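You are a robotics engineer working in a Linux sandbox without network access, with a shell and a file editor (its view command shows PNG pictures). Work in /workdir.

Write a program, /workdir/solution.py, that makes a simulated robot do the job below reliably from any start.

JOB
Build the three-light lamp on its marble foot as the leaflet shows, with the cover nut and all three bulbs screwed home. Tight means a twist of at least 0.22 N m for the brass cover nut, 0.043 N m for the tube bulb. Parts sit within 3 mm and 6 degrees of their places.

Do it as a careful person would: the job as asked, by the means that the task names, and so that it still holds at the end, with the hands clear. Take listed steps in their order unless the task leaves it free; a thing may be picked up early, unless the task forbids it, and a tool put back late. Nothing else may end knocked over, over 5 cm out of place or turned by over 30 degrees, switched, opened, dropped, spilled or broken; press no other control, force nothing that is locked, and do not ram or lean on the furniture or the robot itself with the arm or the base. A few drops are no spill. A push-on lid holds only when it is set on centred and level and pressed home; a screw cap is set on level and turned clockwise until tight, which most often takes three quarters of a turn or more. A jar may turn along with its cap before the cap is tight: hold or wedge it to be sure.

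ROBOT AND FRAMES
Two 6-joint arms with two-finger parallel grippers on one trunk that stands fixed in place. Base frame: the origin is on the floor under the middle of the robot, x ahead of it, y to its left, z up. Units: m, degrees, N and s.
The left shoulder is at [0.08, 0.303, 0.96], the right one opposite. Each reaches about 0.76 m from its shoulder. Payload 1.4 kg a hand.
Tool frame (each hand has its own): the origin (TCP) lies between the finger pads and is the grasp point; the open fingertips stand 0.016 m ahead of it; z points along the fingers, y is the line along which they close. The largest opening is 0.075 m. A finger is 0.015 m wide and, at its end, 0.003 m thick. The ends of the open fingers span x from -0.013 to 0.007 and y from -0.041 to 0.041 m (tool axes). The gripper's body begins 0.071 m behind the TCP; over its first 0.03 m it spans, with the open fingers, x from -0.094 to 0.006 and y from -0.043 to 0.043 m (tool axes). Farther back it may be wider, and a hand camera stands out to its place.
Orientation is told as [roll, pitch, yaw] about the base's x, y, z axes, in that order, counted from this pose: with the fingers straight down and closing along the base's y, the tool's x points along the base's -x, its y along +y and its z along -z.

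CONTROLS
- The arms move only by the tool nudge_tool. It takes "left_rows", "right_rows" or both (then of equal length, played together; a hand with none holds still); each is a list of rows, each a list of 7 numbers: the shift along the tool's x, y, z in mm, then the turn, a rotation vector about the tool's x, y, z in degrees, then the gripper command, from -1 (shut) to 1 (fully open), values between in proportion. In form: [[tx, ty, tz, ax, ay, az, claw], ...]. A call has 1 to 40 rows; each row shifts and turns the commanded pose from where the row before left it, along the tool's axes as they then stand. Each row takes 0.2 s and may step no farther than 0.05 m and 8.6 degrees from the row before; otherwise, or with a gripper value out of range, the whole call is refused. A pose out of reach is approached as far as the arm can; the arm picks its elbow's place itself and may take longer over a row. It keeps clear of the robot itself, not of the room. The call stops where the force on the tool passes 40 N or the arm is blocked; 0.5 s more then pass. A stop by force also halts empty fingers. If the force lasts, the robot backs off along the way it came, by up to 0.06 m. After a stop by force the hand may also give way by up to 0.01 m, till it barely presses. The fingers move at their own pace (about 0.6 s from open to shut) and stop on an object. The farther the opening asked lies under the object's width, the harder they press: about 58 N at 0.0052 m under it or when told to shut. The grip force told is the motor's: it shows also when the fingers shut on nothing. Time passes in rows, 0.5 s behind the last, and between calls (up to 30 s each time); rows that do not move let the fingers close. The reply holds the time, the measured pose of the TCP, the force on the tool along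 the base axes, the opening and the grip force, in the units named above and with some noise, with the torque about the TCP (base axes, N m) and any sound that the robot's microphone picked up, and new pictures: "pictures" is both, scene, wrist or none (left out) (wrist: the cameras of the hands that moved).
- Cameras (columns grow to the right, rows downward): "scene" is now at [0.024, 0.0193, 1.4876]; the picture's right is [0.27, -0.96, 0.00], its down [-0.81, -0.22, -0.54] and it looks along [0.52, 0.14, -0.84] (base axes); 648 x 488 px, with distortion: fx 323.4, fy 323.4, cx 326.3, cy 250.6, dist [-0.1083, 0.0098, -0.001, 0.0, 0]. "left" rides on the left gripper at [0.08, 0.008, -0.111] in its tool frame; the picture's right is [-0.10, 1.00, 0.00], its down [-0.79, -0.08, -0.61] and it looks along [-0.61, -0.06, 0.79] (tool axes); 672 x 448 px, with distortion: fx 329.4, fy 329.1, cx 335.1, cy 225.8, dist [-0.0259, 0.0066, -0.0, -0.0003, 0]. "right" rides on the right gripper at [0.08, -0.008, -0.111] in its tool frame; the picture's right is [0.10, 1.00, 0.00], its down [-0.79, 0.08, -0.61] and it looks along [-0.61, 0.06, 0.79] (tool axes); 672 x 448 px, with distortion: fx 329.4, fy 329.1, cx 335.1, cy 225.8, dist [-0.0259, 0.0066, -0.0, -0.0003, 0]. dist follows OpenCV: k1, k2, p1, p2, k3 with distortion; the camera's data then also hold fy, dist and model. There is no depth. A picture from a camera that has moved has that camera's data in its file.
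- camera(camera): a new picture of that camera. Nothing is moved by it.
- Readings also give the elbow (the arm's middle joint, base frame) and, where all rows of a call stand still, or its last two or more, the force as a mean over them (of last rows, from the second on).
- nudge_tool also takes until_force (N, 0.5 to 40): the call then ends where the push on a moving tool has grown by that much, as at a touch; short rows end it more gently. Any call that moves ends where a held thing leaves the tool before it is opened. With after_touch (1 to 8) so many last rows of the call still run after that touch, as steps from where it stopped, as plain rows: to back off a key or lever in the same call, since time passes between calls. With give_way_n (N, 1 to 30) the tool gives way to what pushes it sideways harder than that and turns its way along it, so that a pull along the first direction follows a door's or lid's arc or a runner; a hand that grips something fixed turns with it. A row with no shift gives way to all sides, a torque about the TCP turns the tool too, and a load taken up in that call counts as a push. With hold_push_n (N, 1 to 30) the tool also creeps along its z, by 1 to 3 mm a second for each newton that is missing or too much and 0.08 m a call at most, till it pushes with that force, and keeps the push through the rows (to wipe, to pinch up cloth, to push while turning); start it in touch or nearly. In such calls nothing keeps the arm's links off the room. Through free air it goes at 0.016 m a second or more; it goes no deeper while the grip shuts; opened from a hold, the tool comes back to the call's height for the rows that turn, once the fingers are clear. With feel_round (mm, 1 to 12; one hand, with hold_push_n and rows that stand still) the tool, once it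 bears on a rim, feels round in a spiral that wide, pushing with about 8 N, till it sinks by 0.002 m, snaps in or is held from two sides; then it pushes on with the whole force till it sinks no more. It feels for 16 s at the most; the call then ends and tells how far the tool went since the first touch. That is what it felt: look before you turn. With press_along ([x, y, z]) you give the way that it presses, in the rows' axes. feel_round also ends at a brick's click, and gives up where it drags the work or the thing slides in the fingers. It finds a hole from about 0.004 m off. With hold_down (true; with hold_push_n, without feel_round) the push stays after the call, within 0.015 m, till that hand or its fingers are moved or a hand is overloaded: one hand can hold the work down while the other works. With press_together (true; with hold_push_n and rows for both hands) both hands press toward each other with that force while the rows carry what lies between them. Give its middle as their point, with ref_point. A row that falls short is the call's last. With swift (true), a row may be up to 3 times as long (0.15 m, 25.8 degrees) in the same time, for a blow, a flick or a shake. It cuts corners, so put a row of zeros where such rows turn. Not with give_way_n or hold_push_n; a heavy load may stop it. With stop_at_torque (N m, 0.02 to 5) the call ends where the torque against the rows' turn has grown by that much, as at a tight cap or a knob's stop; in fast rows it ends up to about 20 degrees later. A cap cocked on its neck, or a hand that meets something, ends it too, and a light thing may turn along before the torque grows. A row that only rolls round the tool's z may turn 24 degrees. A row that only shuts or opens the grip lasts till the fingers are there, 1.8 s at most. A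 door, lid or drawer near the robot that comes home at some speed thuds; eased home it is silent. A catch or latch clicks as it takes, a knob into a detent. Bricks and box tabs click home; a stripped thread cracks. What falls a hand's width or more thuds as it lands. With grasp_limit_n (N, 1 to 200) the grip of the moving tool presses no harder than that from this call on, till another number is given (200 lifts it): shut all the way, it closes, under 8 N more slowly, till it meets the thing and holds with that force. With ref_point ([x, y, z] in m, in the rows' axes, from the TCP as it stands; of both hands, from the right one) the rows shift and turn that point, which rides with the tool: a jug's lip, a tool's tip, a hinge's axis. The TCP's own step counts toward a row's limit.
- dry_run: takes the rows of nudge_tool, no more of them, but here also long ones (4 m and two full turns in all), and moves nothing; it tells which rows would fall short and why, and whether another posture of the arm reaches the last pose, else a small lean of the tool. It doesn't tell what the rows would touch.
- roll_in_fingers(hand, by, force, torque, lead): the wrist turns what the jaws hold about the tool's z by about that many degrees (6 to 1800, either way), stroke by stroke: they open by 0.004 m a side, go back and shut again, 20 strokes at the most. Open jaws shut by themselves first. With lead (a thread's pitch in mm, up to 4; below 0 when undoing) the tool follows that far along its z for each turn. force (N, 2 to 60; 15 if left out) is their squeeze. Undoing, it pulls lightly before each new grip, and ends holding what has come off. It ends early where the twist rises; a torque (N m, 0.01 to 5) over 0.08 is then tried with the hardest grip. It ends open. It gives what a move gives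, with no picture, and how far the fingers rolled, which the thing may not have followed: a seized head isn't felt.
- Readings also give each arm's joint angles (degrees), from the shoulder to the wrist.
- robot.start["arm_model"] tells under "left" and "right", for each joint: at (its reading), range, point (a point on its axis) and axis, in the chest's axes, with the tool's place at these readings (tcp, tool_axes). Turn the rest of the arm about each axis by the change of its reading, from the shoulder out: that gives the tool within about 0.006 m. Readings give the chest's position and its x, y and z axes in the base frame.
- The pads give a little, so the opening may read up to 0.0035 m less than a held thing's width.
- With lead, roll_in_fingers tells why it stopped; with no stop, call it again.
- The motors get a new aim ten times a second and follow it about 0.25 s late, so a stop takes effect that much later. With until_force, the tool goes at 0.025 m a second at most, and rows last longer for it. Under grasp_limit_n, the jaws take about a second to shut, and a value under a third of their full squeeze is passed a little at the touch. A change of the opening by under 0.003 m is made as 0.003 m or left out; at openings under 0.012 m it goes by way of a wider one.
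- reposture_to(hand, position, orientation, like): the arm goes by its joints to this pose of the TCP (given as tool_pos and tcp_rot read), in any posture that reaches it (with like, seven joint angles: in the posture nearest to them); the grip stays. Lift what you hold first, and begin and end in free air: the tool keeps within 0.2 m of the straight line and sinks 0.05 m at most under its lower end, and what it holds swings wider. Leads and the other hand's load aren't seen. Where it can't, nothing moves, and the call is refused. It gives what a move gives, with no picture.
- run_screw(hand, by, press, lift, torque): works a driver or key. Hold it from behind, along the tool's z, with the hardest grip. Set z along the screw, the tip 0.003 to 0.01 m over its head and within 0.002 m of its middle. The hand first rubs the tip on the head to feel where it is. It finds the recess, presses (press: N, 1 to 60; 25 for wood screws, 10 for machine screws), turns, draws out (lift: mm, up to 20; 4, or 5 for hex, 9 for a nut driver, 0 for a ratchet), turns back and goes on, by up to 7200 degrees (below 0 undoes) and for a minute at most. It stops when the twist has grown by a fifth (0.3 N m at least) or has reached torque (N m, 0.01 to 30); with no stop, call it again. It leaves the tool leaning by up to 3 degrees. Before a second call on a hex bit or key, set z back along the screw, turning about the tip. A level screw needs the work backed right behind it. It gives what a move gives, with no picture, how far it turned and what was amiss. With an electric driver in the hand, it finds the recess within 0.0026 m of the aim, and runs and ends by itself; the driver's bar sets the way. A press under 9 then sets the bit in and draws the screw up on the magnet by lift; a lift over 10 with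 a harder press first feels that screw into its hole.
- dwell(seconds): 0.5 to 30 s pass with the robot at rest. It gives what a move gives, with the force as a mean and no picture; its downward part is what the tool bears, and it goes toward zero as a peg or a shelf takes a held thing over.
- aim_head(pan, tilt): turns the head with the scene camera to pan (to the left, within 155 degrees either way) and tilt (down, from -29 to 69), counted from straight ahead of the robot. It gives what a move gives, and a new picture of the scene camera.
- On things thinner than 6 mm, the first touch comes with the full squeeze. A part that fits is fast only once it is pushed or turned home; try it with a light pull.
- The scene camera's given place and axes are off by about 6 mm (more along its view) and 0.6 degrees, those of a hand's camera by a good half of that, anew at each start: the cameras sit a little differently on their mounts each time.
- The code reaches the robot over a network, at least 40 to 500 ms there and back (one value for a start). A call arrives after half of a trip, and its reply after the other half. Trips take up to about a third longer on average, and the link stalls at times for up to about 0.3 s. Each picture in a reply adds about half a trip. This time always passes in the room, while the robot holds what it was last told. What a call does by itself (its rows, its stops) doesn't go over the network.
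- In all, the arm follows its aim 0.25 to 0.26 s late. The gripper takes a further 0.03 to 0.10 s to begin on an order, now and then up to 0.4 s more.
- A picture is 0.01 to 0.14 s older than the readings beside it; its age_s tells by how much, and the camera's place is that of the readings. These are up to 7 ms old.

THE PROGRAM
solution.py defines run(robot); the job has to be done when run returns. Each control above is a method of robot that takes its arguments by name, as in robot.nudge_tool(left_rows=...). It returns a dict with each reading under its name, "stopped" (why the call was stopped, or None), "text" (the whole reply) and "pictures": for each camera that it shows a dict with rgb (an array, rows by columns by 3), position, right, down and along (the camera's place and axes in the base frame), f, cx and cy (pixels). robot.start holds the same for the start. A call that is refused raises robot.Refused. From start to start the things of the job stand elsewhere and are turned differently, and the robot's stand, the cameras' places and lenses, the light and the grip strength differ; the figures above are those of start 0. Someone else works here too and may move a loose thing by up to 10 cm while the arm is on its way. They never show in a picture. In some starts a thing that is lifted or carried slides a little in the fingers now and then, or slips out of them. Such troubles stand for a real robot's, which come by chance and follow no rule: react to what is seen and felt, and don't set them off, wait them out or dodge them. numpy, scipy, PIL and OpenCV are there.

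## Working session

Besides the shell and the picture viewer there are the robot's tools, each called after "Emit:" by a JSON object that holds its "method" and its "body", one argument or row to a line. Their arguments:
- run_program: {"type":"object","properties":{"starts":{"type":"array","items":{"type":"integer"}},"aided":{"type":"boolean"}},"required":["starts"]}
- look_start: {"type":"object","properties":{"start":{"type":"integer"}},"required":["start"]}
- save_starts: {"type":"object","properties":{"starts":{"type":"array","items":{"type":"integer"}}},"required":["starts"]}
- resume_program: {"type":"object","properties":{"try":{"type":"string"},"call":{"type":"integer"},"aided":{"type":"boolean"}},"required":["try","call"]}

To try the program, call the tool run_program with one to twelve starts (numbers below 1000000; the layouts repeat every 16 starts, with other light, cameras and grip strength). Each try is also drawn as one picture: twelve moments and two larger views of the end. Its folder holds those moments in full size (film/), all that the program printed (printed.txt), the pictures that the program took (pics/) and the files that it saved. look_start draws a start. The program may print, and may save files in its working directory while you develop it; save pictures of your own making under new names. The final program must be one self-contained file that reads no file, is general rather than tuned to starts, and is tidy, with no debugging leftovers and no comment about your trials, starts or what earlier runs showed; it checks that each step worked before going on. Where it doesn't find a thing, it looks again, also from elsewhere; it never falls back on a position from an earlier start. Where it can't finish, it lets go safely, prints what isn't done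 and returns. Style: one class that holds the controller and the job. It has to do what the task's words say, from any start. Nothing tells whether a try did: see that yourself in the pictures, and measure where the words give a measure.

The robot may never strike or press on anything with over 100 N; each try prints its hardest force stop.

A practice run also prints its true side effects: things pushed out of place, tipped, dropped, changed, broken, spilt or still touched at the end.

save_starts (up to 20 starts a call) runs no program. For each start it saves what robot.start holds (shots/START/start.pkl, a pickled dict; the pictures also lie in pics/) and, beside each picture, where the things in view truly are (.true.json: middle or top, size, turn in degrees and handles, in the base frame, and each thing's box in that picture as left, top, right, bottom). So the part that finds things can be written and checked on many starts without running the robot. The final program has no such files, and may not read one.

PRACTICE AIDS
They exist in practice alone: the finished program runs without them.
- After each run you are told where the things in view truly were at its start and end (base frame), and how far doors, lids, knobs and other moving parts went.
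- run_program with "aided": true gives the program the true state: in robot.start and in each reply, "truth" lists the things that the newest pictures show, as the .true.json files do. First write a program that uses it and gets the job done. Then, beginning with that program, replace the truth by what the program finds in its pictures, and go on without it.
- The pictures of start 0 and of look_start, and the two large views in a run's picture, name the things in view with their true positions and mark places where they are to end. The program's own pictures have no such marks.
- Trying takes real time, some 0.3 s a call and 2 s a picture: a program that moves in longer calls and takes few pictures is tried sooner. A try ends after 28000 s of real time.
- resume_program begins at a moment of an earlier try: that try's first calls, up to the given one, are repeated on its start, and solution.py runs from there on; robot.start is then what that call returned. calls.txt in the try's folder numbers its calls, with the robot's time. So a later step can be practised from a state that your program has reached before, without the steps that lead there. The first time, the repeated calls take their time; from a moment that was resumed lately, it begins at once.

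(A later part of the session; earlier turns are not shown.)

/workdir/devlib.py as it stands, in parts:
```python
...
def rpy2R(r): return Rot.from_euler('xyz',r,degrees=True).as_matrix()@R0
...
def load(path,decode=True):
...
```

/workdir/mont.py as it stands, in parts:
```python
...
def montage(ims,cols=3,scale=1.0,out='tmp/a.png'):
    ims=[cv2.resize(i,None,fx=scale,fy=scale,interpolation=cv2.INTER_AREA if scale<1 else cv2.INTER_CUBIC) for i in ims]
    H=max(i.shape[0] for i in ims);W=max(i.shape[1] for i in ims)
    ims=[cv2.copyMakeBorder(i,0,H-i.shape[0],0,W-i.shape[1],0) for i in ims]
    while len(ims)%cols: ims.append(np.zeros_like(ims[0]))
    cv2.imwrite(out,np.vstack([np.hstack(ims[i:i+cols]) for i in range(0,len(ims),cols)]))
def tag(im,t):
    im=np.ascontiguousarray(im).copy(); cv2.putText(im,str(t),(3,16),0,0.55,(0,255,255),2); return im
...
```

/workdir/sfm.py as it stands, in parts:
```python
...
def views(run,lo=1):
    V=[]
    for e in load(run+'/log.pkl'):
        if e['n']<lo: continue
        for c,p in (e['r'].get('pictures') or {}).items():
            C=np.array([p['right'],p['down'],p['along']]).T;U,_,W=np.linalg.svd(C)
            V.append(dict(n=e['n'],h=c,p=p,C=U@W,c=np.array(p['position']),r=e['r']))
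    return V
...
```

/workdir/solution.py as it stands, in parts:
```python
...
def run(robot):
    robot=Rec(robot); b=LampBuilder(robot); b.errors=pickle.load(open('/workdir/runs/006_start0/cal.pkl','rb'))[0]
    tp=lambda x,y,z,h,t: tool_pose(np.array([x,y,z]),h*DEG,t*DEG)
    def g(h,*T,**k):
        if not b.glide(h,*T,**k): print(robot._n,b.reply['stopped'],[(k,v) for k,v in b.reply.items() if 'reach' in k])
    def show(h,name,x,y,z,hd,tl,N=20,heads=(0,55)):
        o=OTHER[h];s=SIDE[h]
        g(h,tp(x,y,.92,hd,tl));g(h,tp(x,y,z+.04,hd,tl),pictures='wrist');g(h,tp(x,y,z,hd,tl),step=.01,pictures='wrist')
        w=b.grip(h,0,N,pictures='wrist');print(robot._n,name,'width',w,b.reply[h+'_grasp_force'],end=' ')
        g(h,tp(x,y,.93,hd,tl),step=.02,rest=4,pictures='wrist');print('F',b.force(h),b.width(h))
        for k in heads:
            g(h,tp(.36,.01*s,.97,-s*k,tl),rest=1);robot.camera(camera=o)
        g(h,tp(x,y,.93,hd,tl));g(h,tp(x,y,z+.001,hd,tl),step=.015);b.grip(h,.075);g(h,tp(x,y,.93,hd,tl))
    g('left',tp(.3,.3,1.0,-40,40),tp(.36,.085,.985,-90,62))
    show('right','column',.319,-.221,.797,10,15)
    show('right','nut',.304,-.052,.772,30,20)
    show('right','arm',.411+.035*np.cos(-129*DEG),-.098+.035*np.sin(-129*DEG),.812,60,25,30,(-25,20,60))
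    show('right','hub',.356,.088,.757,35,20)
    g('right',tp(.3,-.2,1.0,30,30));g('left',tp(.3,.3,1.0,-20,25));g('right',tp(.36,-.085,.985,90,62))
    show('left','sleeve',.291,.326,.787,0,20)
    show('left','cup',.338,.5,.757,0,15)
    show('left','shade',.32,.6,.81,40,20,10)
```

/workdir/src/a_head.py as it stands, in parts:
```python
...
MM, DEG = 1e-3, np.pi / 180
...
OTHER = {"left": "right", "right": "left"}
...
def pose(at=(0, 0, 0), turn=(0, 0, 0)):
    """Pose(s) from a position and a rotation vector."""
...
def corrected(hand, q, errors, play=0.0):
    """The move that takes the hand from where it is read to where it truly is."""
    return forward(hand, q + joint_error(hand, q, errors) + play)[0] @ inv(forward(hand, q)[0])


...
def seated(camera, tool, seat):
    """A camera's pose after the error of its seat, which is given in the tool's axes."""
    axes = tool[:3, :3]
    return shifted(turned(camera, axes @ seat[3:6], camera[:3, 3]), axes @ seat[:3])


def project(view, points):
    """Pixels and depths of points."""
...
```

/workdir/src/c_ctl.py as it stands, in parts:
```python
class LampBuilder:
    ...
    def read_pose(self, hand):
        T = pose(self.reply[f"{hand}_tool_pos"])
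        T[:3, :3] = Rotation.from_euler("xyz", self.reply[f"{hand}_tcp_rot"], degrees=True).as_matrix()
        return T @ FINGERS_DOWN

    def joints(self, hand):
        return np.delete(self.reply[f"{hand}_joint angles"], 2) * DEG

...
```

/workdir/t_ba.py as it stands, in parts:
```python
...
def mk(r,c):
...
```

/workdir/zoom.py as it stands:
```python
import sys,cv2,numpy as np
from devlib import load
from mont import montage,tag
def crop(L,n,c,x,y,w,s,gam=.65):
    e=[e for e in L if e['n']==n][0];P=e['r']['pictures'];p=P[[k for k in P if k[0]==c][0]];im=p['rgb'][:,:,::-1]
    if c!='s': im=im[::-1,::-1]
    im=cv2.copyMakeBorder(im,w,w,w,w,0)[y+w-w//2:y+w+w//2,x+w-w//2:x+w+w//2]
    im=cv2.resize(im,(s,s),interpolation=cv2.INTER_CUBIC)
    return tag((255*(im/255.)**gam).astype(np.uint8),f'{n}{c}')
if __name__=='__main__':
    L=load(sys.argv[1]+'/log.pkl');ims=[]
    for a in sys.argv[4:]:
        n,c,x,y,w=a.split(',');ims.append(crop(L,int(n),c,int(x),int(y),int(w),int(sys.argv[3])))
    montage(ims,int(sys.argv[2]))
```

```bash
cd /workdir; python3 - <<'EOF'
from zoom import *
L=load('runs/008_start0/log.pkl');ims=[]
for e in L:
    if e['name']=='camera': ims.append(crop(L,e['n'],e['kw']['camera'][0],335,260,260,380))
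montage(ims,5)
EOF
```

```text
(no output)
```

View /workdir/tmp/a.png

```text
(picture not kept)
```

```bash
cd /workdir
cat > rect.py <<'EOF'
import sys,pickle
from t_ba import *
from mont import montage,tag
E0=pickle.load(open('runs/006_start0/cal.pkl','rb'))[0]
def toolof(r,h,E=E0):
    q=np.radians(np.array(r[h+'_joint angles'])[[0,1,3,4,5,6]]);T=pose(r[h+'_tool_pos']);T[:3,:3]=rpy2R(r[h+'_tcp_rot']);return corrected(h,q,E[h])@T
def cal(r,c,E=E0):
    v=mk(r,c)
    if v.hand:
        m=corrected(c,v.q,E[c]);v.tool=m@v.read;v.T=seated(m@v.given,v.tool,E[c][6:12])
    return v
def rectify(v,o,ex,ey,xr,yr,s=5,t=''):
    xs=np.arange(xr[0],xr[1],1/s);ys=np.arange(yr[1],yr[0],-1/s)
    P=o+(xs[None,:,None]*ex+ys[:,None,None]*ey)*MM
    uv=project(v,P)[0].astype(np.float32);im=cv2.remap(v.rgb[:,:,::-1].copy(),uv[...,0],uv[...,1],cv2.INTER_CUBIC)
    im=(255*(im/255.)**.6).astype(np.uint8)
    for x in range(-200,200,10):
        for y in range(-200,200,10):
            cv2.circle(im,(int((x-xr[0])*s),int((yr[1]-y)*s)),1+(x==0 or y==0),(0,255,0) if x and y else (0,0,255),-1)
        cv2.putText(im,str(x),(int((x-xr[0])*s)-8,im.shape[0]-4),0,.35,(0,255,255));cv2.putText(im,str(x),(0,int((yr[1]-x)*s)+3),0,.35,(0,255,255))
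    return tag(im,'     '+t)
if __name__=='__main__':
    L={e['n']:e['r'] for e in load('runs/008_start0/log.pkl')}
    ims=[]
    for n,c,y in ((21,'left',.003),(78,'right',-.026)):
        T=toolof(L[n],OTHER[c]);ims.append(rectify(cal(L[n],c),T[:3,3]+y*T[:3,1],T[:3,0],-T[:3,2],(-100,30),(-25,100),5,str(n)))
    T=toolof(L[38],'right');ims.append(rectify(cal(L[38],'left'),T[:3,3]-.005*T[:3,0],T[:3,1],-T[:3,2],(-60,60),(-25,100),5,'38 yz'))
    L7={e['n']:e['r'] for e in load('runs/007_start0/log.pkl')}
    for n in (2,4,5):
        v=cal(L7[n],'right');T=v.tool;ims.append(rectify(v,T[:3,3]+.003*T[:3,0],T[:3,1],-T[:3,2],(-45,85) if n==2 else (-65,65),(-25,100),5,f'{n} w={v.width}'))
    montage(ims,3)
EOF
python3 rect.py
```

```text
Traceback (most recent call last):
  File "/workdir/rect.py", line 26, in <module>
    T=toolof(L[n],OTHER[c]);ims.append(rectify(cal(L[n],c),T[:3,3]+y*T[:3,1],T[:3,0],-T[:3,2],(-100,30),(-25,100),5,str(n)))
  File "/workdir/rect.py", line 6, in toolof
    q=np.radians(np.array(r[h+'_joint angles'])[[0,1,3,4,5,6]]);T=pose(r[h+'_tool_pos']);T[:3,:3]=rpy2R(r[h+'_tcp_rot']);return corrected(h,q,E[h])@T
                          ~^^^^^^^^^^^^^^^^^^^
KeyError: 'right_joint angles'
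```

View /workdir/tmp/a.png

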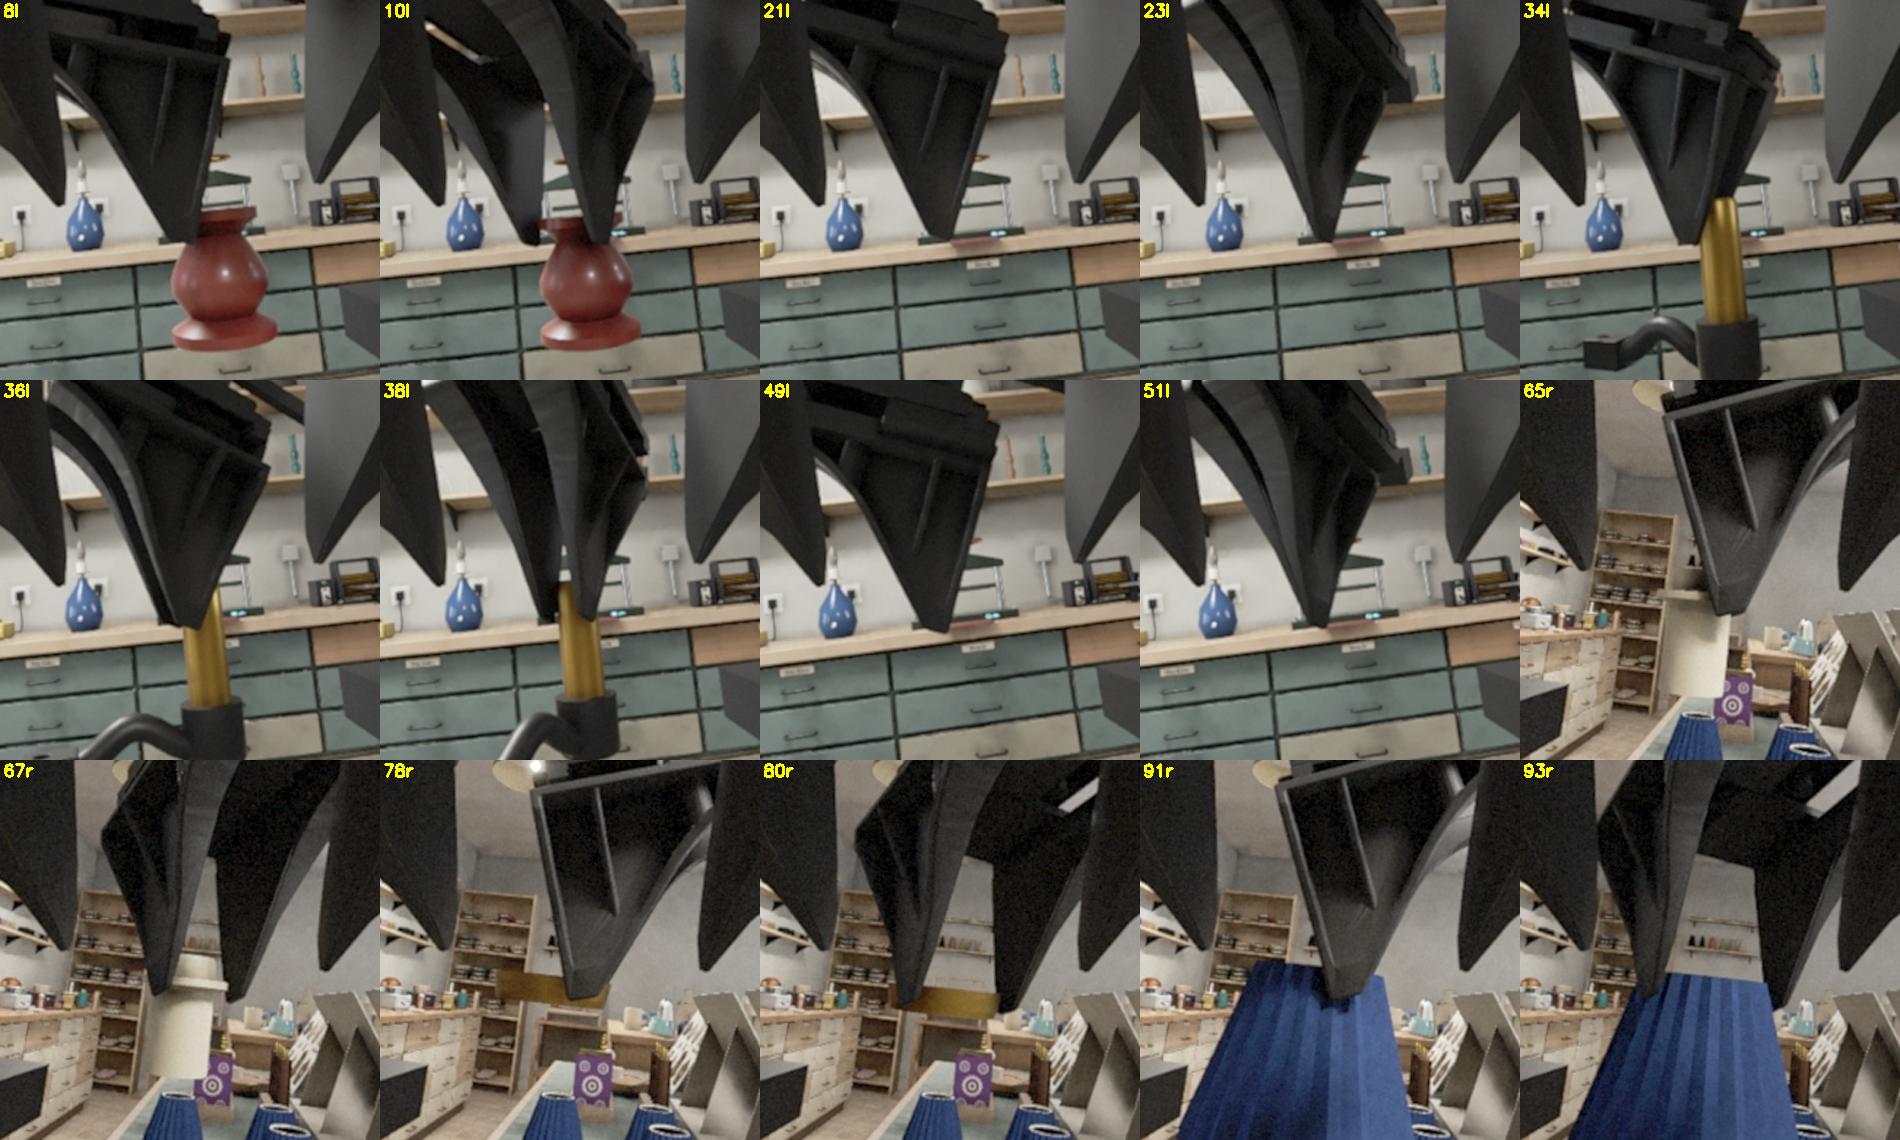

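```bash
cd /workdir && ls -la && wc -l src/* *.py
```

```text
total 84
drwxr-xr-x  9 agent agent 4096 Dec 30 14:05 .
drwxr-xr-x 22 root  root  4096 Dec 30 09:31 ..
drwxr-xr-x  2 agent agent 4096 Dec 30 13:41 __pycache__
-rw-r--r--  1 agent agent 3041 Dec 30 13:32 devlib.py
-rw-r--r--  1 agent agent 3003 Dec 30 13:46 errfit.py
-rw-r--r--  1 agent agent 2530 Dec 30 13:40 kin.py
-rw-r--r--  1 agent agent  713 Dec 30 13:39 kin0.py
-rw-r--r--  1 agent agent 1237 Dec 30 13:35 mont.py
drwxr-xr-x  2 agent agent 4096 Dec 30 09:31 pics
-rw-r--r--  1 agent agent 1807 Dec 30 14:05 rect.py
drwxr-xr-x 10 agent agent 4096 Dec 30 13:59 runs
-rw-r--r--  1 agent agent 5371 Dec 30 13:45 sfm.py
drwxr-xr-x 18 agent agent 4096 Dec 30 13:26 shots
-rw-r--r--  1 agent agent 1637 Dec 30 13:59 solution.py
drwxr-xr-x  2 agent agent 4096 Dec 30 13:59 src
drwxr-xr-x  3 agent agent 4096 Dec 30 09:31 start0
-rw-r--r--  1 agent agent 1470 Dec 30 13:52 t_ba.py
drwxr-xr-x  2 agent agent 4096 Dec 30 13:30 tmp
-rw-r--r--  1 agent agent  684 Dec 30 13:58 zoom.py
  302 src/a_head.py
   79 src/c_ctl.py
   57 devlib.py
   45 errfit.py
   50 kin.py
   14 kin0.py
   22 mont.py
   31 rect.py
   74 sfm.py
   26 solution.py
   22 t_ba.py
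   14 zoom.py
  736 total
```

```bash
cd /workdir && cat src/a_head.py src/c_ctl.py
```

```text
"""Builds the three-light lamp on its marble foot with two soft arms and their cameras.

Lengths are in metres and angles in radians, unless a table or a name says mm or degrees.
Poses are 4 x 4 matrices in the base frame.
"""
from types import SimpleNamespace as Record

import cv2
import numpy as np
from scipy import ndimage, sparse
from scipy.spatial.transform import Rotation

MM, DEG = 1e-3, np.pi / 180
HANDS = ("left", "right")
SIDE = {"left": 1.0, "right": -1.0}
OTHER = {"left": "right", "right": "left"}
UP = np.array([0.0, 0.0, 1.0])


# ---------------------------------------------------------------- poses

def pose(at=(0, 0, 0), turn=(0, 0, 0)):
    """Pose(s) from a position and a rotation vector."""
    at, turn = np.broadcast_arrays(np.asarray(at, float), np.asarray(turn, float))
    T = np.zeros(at.shape[:-1] + (4, 4))
    T[..., :3, :3] = Rotation.from_rotvec(turn.reshape(-1, 3).copy()).as_matrix().reshape(at.shape + (3,))
    T[..., :3, 3], T[..., 3, 3] = at, 1
    return T


def upright(x, y, z, yaw=0.0):
    return pose((x, y, z), (0, 0, yaw))


def inv(T):
    return np.linalg.inv(T)


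def carry(T, points):
    """The points of a frame as seen from outside it."""
    return points @ np.swapaxes(T[..., :3, :3], -1, -2) + (T[..., None, :3, 3] if T.ndim > 2 else T[:3, 3])


def shifted(T, by):
    T = T.copy()
    T[..., :3, 3] += by
    return T


def turned(T, turn, about):
    """T after a turn, given in the base's axes, about a point."""
    return pose(about, turn) @ pose(-np.asarray(about)) @ T


def turn_between(A, B):
    """Rotation vector, in the base's axes, that takes A to B."""
    return Rotation.from_matrix(B[:3, :3] @ A[:3, :3].T).as_rotvec()


def yaw_of(T):
    return np.arctan2(T[1, 0], T[0, 0])


def lean_of(T):
    return np.arccos(np.clip(T[2, 2], -1, 1))


def wrap(angle, period=2 * np.pi):
    return (angle + period / 2) % period - period / 2


def norm(v):
    return np.linalg.norm(v, axis=-1)


def unit(v):
    return v / np.maximum(norm(v), 1e-12)[..., None]


def skew(v):
    return np.cross(np.eye(3), v[..., None, :])


FINGERS_DOWN = pose(turn=(0, np.pi, 0))


def tool_pose(at, heading, tilt):
    """Tool pose(s) that close level and point `tilt` from straight down towards `heading`."""
    return (pose(at, np.multiply.outer(heading, UP)) @ pose(turn=np.multiply.outer(tilt, (0, -1, 0)))
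            @ FINGERS_DOWN)


# ---------------------------------------------------------------- the arms

JOINT_RANGE = np.array([[-148, 173], [-88, 118], [18, 175], [-88, 88], [2, 178], [-118, 118]]) * DEG
JOINT_SAG = np.array([0, 0.05, 0.03, 0.35, 0.6, 0.6]) * DEG      # per N m
JOINT_PLAY = np.array([0.12, 0.06, 0.05, 0.08, 0.08, 0.1]) * DEG
MOUNT_DOUBT = np.r_[np.array([1.5, 0.6, 0.6, 3, 2, 2]) * DEG, [3 * MM] * 3, [0.35 * DEG] * 3, 0.3]
CHEST = np.array([0, 0, 0.96])


def shoulder(hand):
    return CHEST + (0.06, 0.3 * SIDE[hand], 0)


def forward(hand, q):
    """Tool pose(s), joint points and joint axes at the joint angles q."""
    s = SIDE[hand]
    points = shoulder(hand) + np.array([[0, 0, 0], [0.02, 0, 0], [0.02, 0, 0.264], [-0.04, 0, 0.509],
                                        [-0.04, 0, 0.583], [-0.04, 0, 0.583]])
    axes = np.array([[0, 0, -s], [0, 1, 0], [0, 1, 0], [0, 1, 0], [-s, 0, 0], [0, 1, 0]], float)
    links = pose(points, axes * q[..., None]) @ pose(-points)
    for j in range(1, 6):
        links[..., j, :, :] = links[..., j - 1, :, :] @ links[..., j, :, :]
    tool = links[..., 5, :, :] @ pose(shoulder(hand) + (0.004, -0.1663 * s, 0.583), (s * np.pi / 2, 0, 0))
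    return tool, carry(links, points[:, None])[..., 0, :], (links[..., :3, :3] @ axes[..., None])[..., 0]


def inverse(hand, T, offsets=0.0):
    """Joint angles (elbow up) for tool pose(s), and how far they keep from the joints' ends."""
    s, x, z = SIDE[hand], T[..., :3, 0], T[..., :3, 2]
    wrist = T[..., :3, 3] - 0.1663 * z - 0.044 * x - shoulder(hand)
    out = unit(wrist * (1, 1, 0))
    pitch = np.arctan2((z * out).sum(-1), z[..., 2])
    pitch = np.where(pitch < -np.pi / 2, pitch + 2 * np.pi, pitch)
    r = norm(wrist[..., :2]) - 0.02 - 0.074 * np.sin(pitch)
    h = wrist[..., 2] - 0.074 * np.cos(pitch)
    upper, fore = 0.264, np.hypot(0.06, 0.245)
    cos = (r * r + h * h - upper ** 2 - fore ** 2) / (2 * upper * fore)
    bend = np.arccos(np.clip(cos, -1, 1))
    q2 = np.arctan2(r, h) - np.arctan2(fore * np.sin(bend), upper + fore * np.cos(bend))
    q3 = bend + np.arctan2(0.06, 0.245)
    x0 = out * np.cos(pitch)[..., None] - UP * np.sin(pitch)[..., None]
    q = np.stack([-s * np.arctan2(out[..., 1], out[..., 0]), q2, q3, pitch - q2 - q3,
                  np.arccos(np.clip(-s * (z * np.cross(UP, out)).sum(-1), -1, 1)),
                  -s * np.arctan2((np.cross(x0, x) * z).sum(-1), (x0 * x).sum(-1))], -1)
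    room = np.minimum(q - offsets - JOINT_RANGE[:, 0], JOINT_RANGE[:, 1] - q + offsets).min(-1)
    return q, room - np.maximum(np.abs(cos) - 1, 0)


def joint_sag(hand, q):
    """How far each joint gives under the arm's own weight."""
    T, P, A = forward(hand, q)
    centres = np.array([P[0], (P[1] + P[2]) / 2, (P[2] + P[3]) / 2, (P[3] + P[4]) / 2,
                        P[4] + 0.02 * T[:3, 2], P[4] + 0.08 * T[:3, 2] + 0.01 * T[:3, 0]])
    weights = np.array([0, 12.2, 8.3, 4.5, 3.4, 7.4])
    return JOINT_SAG * [np.cross(weights[j:] @ (centres[j:] - P[j]), -UP) @ A[j] for j in range(6)]


def joint_error(hand, q, errors):
    """True minus read joint angles. errors: six joint offsets, the camera's seat (six), extra sag."""
    return errors[:6] + (1 + errors[12]) * joint_sag(hand, q)


def corrected(hand, q, errors, play=0.0):
    """The move that takes the hand from where it is read to where it truly is."""
    return forward(hand, q + joint_error(hand, q, errors) + play)[0] @ inv(forward(hand, q)[0])


# ---------------------------------------------------------------- cameras

def camera_pose(picture):
    u, _, vt = np.linalg.svd(np.array([picture["right"], picture["down"], picture["along"]], float).T)
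    T = pose(picture["position"])
    T[:3, :3] = u @ vt
    return T


def seated(camera, tool, seat):
    """A camera's pose after the error of its seat, which is given in the tool's axes."""
    axes = tool[:3, :3]
    return shifted(turned(camera, axes @ seat[3:6], camera[:3, 3]), axes @ seat[:3])


def project(view, points):
    """Pixels and depths of points."""
    local = (points - view.T[:3, 3]) @ view.T[:3, :3]
    xy = local[..., :2] / np.maximum(local[..., 2:], 1e-3)
    x, y, r2 = xy[..., 0], xy[..., 1], np.minimum((xy ** 2).sum(-1), 4.0)
    k1, k2, p1, p2, k3 = view.dist
    gain = 1 + r2 * (k1 + r2 * (k2 + r2 * k3))
    bent = np.stack([x * gain + 2 * p1 * x * y + p2 * (r2 + 2 * x * x),
                     y * gain + 2 * p2 * x * y + p1 * (r2 + 2 * y * y)], -1)
    return bent * view.K.diagonal()[:2] + view.K[:2, 2], local[..., 2]


def unproject(view, pixels):
    """Ideal image coordinates (x / z, y / z) of pixels."""
    return cv2.undistortPointsIter(np.float64(pixels).reshape(-1, 1, 2), view.K, view.dist, None, None,
                                   (3, 20, 1e-8)).reshape(-1, 2)


def pixel_rates(T, focal, points):
    """How the pixels of points change as the points move: 2 x 3 for each."""
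    axes = np.swapaxes(T[..., :3, :3], -1, -2)
    local = (axes @ (points - T[..., :3, 3])[..., None])[..., 0]
    depth = np.maximum(local[:, 2:], 0.02)
    return (axes[..., :2, :] - (local[:, :2] / depth)[..., None] * axes[..., 2:, :]) * (focal / depth)[..., None]


def feature_tracks(views):
    """Features that several views share: view index, point index and ideal image coordinates."""
    sift = cv2.SIFT_create(1500, contrastThreshold=0.015, enable_precise_upscale=True)
    spots, marks = [], []
    for view in views:
        grey = (255 * (cv2.cvtColor(view.rgb, cv2.COLOR_RGB2GRAY) / 255) ** 0.7).astype(np.uint8)
        keys, mark = sift.detectAndCompute(grey, cv2.erode(view.open, np.ones((25, 25), np.uint8)))
        spots.append(unproject(view, [key.pt for key in keys]))
        marks.append(np.sqrt(mark / mark.sum(1, keepdims=True)))
    first = np.cumsum([0] + [len(s) for s in spots])
    links = []
    for a in range(len(views)):
        for b in range(a):
            alike = marks[a] @ marks[b].T
            best = np.argpartition(-alike, 1, axis=1)[:, :2]
            gap = 1 - np.take_along_axis(alike, best, 1)
            i = np.flatnonzero((gap[:, 0] < 0.6 * gap[:, 1]) & (alike.argmax(0)[best[:, 0]] == np.arange(len(best))))
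            if len(i) >= 16:
                fits = cv2.findEssentialMat(spots[a][i], spots[b][best[i, 0]], np.eye(3),
                                            cv2.USAC_ACCURATE, 0.999, 0.0025)[1]
                if fits is not None and fits.sum() >= 14:
                    i = i[fits.ravel() > 0]
                    links.append(np.c_[first[a] + i, first[b] + best[i, 0]])
    links = np.vstack(links)
    graph = sparse.coo_matrix((np.ones(len(links)), links.T), shape=(first[-1],) * 2)
    track = sparse.csgraph.connected_components(graph, directed=False)[1]
    owner = np.repeat(np.arange(len(views)), np.diff(first))
    count = np.bincount(track)
    good = ((count >= 3) & (np.bincount(np.unique(np.c_[track, owner], axis=0)[:, 0]) == count))[track]
    return owner[good], np.unique(track[good], return_inverse=True)[1], np.vstack(spots)[good]


def bundle_adjust(views):
    """Finds each arm's errors from what its camera saw, and sets the views' poses.

    Returns the errors by hand, their doubt, and the points in the room that were found on the way."""
    owner, point, seen = feature_tracks(views)
    count, size = point.max() + 1, len(MOUNT_DOUBT)
    doubt = np.concatenate([MOUNT_DOUBT] * 2 + [JOINT_PLAY if v.hand else [6 * MM] * 3 + [0.6 * DEG] * 3
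                                                for v in views])
    values = np.zeros(len(doubt))

    def cameras():
        rates = np.zeros((len(views), 6, len(values)))
        for i, view in enumerate(views):
            own = slice(2 * size + 6 * i, 2 * size + 6 * i + 6)
            if not view.hand:
                view.T, rates[i, :, own] = seated(view.given, np.eye(4), values[own]), np.eye(6)
                continue
            k = HANDS.index(view.hand) * size
            errors = values[k:k + size]
            move = corrected(view.hand, view.q, errors, values[own])
            view.tool = move @ view.read
            view.T = seated(move @ view.given, view.tool, errors[6:12])
            _, P, A = forward(view.hand, view.q + errors[:6])
            joints = np.c_[np.cross(A, view.T[:3, 3] - P), A].T
            rates[i, :, own] = rates[i, :, k:k + 6] = joints
            rates[i, :, k + 6:k + 12] = np.kron(np.eye(2), view.tool[:3, :3])
            rates[i, :, k + 12] = joints @ joint_sag(view.hand, view.q)
        return np.array([v.T for v in views])[owner], rates.reshape(-1, len(values))

    def summed(index, terms, length):
        total = np.zeros((length,) + terms.shape[1:])
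        np.add.at(total, index, terms)
        return total

    T, _ = cameras()
    rays = unit((T[:, :3, :3] @ np.c_[seen, np.ones(len(seen))][..., None])[..., 0])
    guess = np.zeros((count, 3))
    guess[point] = T[:, :3, 3] + 0.5 * rays
    across = np.eye(3) - rays[:, :, None] * rays[:, None, :]
    X = np.linalg.solve(summed(point, across, count) + 1e-4 * np.eye(3),
                        summed(point, across @ T[:, :3, 3:], count) + 1e-4 * guess[..., None])[..., 0]
    behind = point[((X[point] - T[:, :3, 3]) * rays).sum(1) < 0.08]
    X[behind] = guess[behind]
    rows, columns = np.broadcast_arrays(6 * owner[:, None, None] + np.arange(6)[:, None],
                                        3 * point[:, None, None] + np.arange(3))
    for step in range(24):
        T, rates = cameras()
        arm = X[point] - T[:, :3, 3]
        local = (arm[:, None] @ T[:, :3, :3])[:, 0]
        miss = 330 * (local[:, :2] / np.maximum(local[:, 2:], 0.02) - seen)
        root = np.sqrt((local[:, 2] > 0.03) / (1 + (norm(miss) / max(0.6, 40 * 0.7 ** step)) ** 2)) / 0.4
        by_point = pixel_rates(T, 330, X[point]) * root[:, None, None]
        by_view = np.concatenate([-by_point, by_point @ skew(arm)], 2)
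        Jp, Jv, r = by_point.transpose(0, 2, 1), by_view.transpose(0, 2, 1), (miss * root[:, None])[..., None]
        spread = np.linalg.inv(summed(point, Jp @ by_point, count) + 3 * np.eye(3))
        V = sparse.bsr_matrix((spread, np.arange(count), np.arange(count + 1))).tocsr()
        W = sparse.csr_matrix(((Jv @ by_point).ravel(), (rows.ravel(), columns.ravel())),
                              shape=(6 * len(views), 3 * count))
        S = (sparse.block_diag(list(summed(owner, Jv @ by_view, len(views)))) - W @ V @ W.T).toarray()
        pull = summed(point, Jp @ r, count).ravel()
        slope = summed(owner, Jv @ r, len(views)).ravel() - W @ (V @ pull)
        H = rates.T @ S @ rates + np.diag(doubt ** -2.0)
        change = -np.linalg.solve(H, rates.T @ slope + values / doubt ** 2)
        values += change
        X -= (V @ (pull + W.T @ (rates @ change))).reshape(-1, 3)
    cameras()
    sure = (np.bincount(point, norm(miss) > 1) == 0) & (np.trace(spread, axis1=1, axis2=2) < (4 * MM) ** 2)
    left = np.sqrt(np.linalg.inv(H).diagonal())
    return ({hand: values[k * size:(k + 1) * size] for k, hand in enumerate(HANDS)},
            {hand: left[k * size:(k + 1) * size] for k, hand in enumerate(HANDS)}, X[sure])


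class LampBuilder:
    """The controller and the job."""

    def __init__(self, robot):
        self.robot, self.reply = robot, robot.start
        self.errors = {hand: np.zeros(len(MOUNT_DOUBT)) for hand in HANDS}
        self.aim = {hand: self.read_pose(hand) for hand in HANDS}
        self.claw = {hand: 1.0 for hand in HANDS}

    # ------------------------------------------------------------ readings and moves

    def read_pose(self, hand):
        T = pose(self.reply[f"{hand}_tool_pos"])
        T[:3, :3] = Rotation.from_euler("xyz", self.reply[f"{hand}_tcp_rot"], degrees=True).as_matrix()
        return T @ FINGERS_DOWN

    def joints(self, hand):
        return np.delete(self.reply[f"{hand}_joint angles"], 2) * DEG

    def width(self, hand):
        return self.reply[f"{hand}_gripper_width"]

    def force(self, hand):
        return np.array(self.reply.get(f"{hand}_mean force", self.reply[f"{hand}_force"]))

    def tool(self, hand):
        """Where the tool truly is."""
        return corrected(hand, self.joints(hand), self.errors[hand]) @ self.read_pose(hand)

    def goal(self, hand):
        """Where the tool is truly being pulled to."""
        return corrected(hand, inverse(hand, self.aim[hand])[0], self.errors[hand]) @ self.aim[hand]

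    def in_motor_terms(self, hand, T):
        q = inverse(hand, T)[0]
        return inv(corrected(hand, q - joint_error(hand, q, self.errors[hand]), self.errors[hand])) @ T

    def play(self, hand, poses, **options):
        """Takes the tool through poses, one a row. Tells whether it was let through all of them."""
        rows = []
        for T in poses:
            target = self.in_motor_terms(hand, T)
            step = inv(self.aim[hand]) @ target
            row = np.r_[step[:3, 3] / MM, turn_between(np.eye(4), step) / DEG]
            count = int(max(norm(row[:3]) / 45, norm(row[3:]) / 8)) + 1
            for k in range(count):
                shift = pose(turn=row[3:] * DEG * k / count)[:3, :3].T @ row[:3]
                rows.append(np.r_[shift / count, row[3:] / count, self.claw[hand]].tolist())
            self.aim[hand] = target
        pictures = options.pop("pictures", "none")
        for first in range(0, len(rows), 40):
            self.reply = self.robot.nudge_tool(**{f"{hand}_rows": rows[first:first + 40]}, **options,
                                               pictures=pictures if first + 40 >= len(rows) else "none")
            if self.reply["stopped"] or any("out of reach" in key for key in self.reply):
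                self.aim[hand] = self.read_pose(hand)
                return False
        return True

    def line(self, start, end, step):
        """Poses along a straight move that starts and ends gently."""
        shift, turn = end[:3, 3] - start[:3, 3], turn_between(start, end)
        count = int(np.ceil(1.3 * max(norm(shift) / step, norm(turn) / (6 * DEG), 0.1)))
        share = np.arange(1, count + 1) / count
        share -= 0.3 * np.sin(2 * np.pi * share) / (2 * np.pi)
        return [shifted(turned(start, s * turn, start[:3, 3]), s * shift) for s in share]

    def glide(self, hand, *stations, step=0.03, rest=0, **options):
        """Straight moves from station to station."""
        poses = [self.goal(hand)]
        for T in stations:
            poses += self.line(poses[-1], T, step)
        return self.play(hand, poses[1:] + poses[-1:] * rest, **options)

    def grip(self, hand, opening, newtons=200, **options):
        self.claw[hand] = float(np.clip(opening / 0.0375 - 1, -1, 1))
        self.play(hand, [self.goal(hand)] * 4, grasp_limit_n=newtons, **options)
        return self.width(hand)
```

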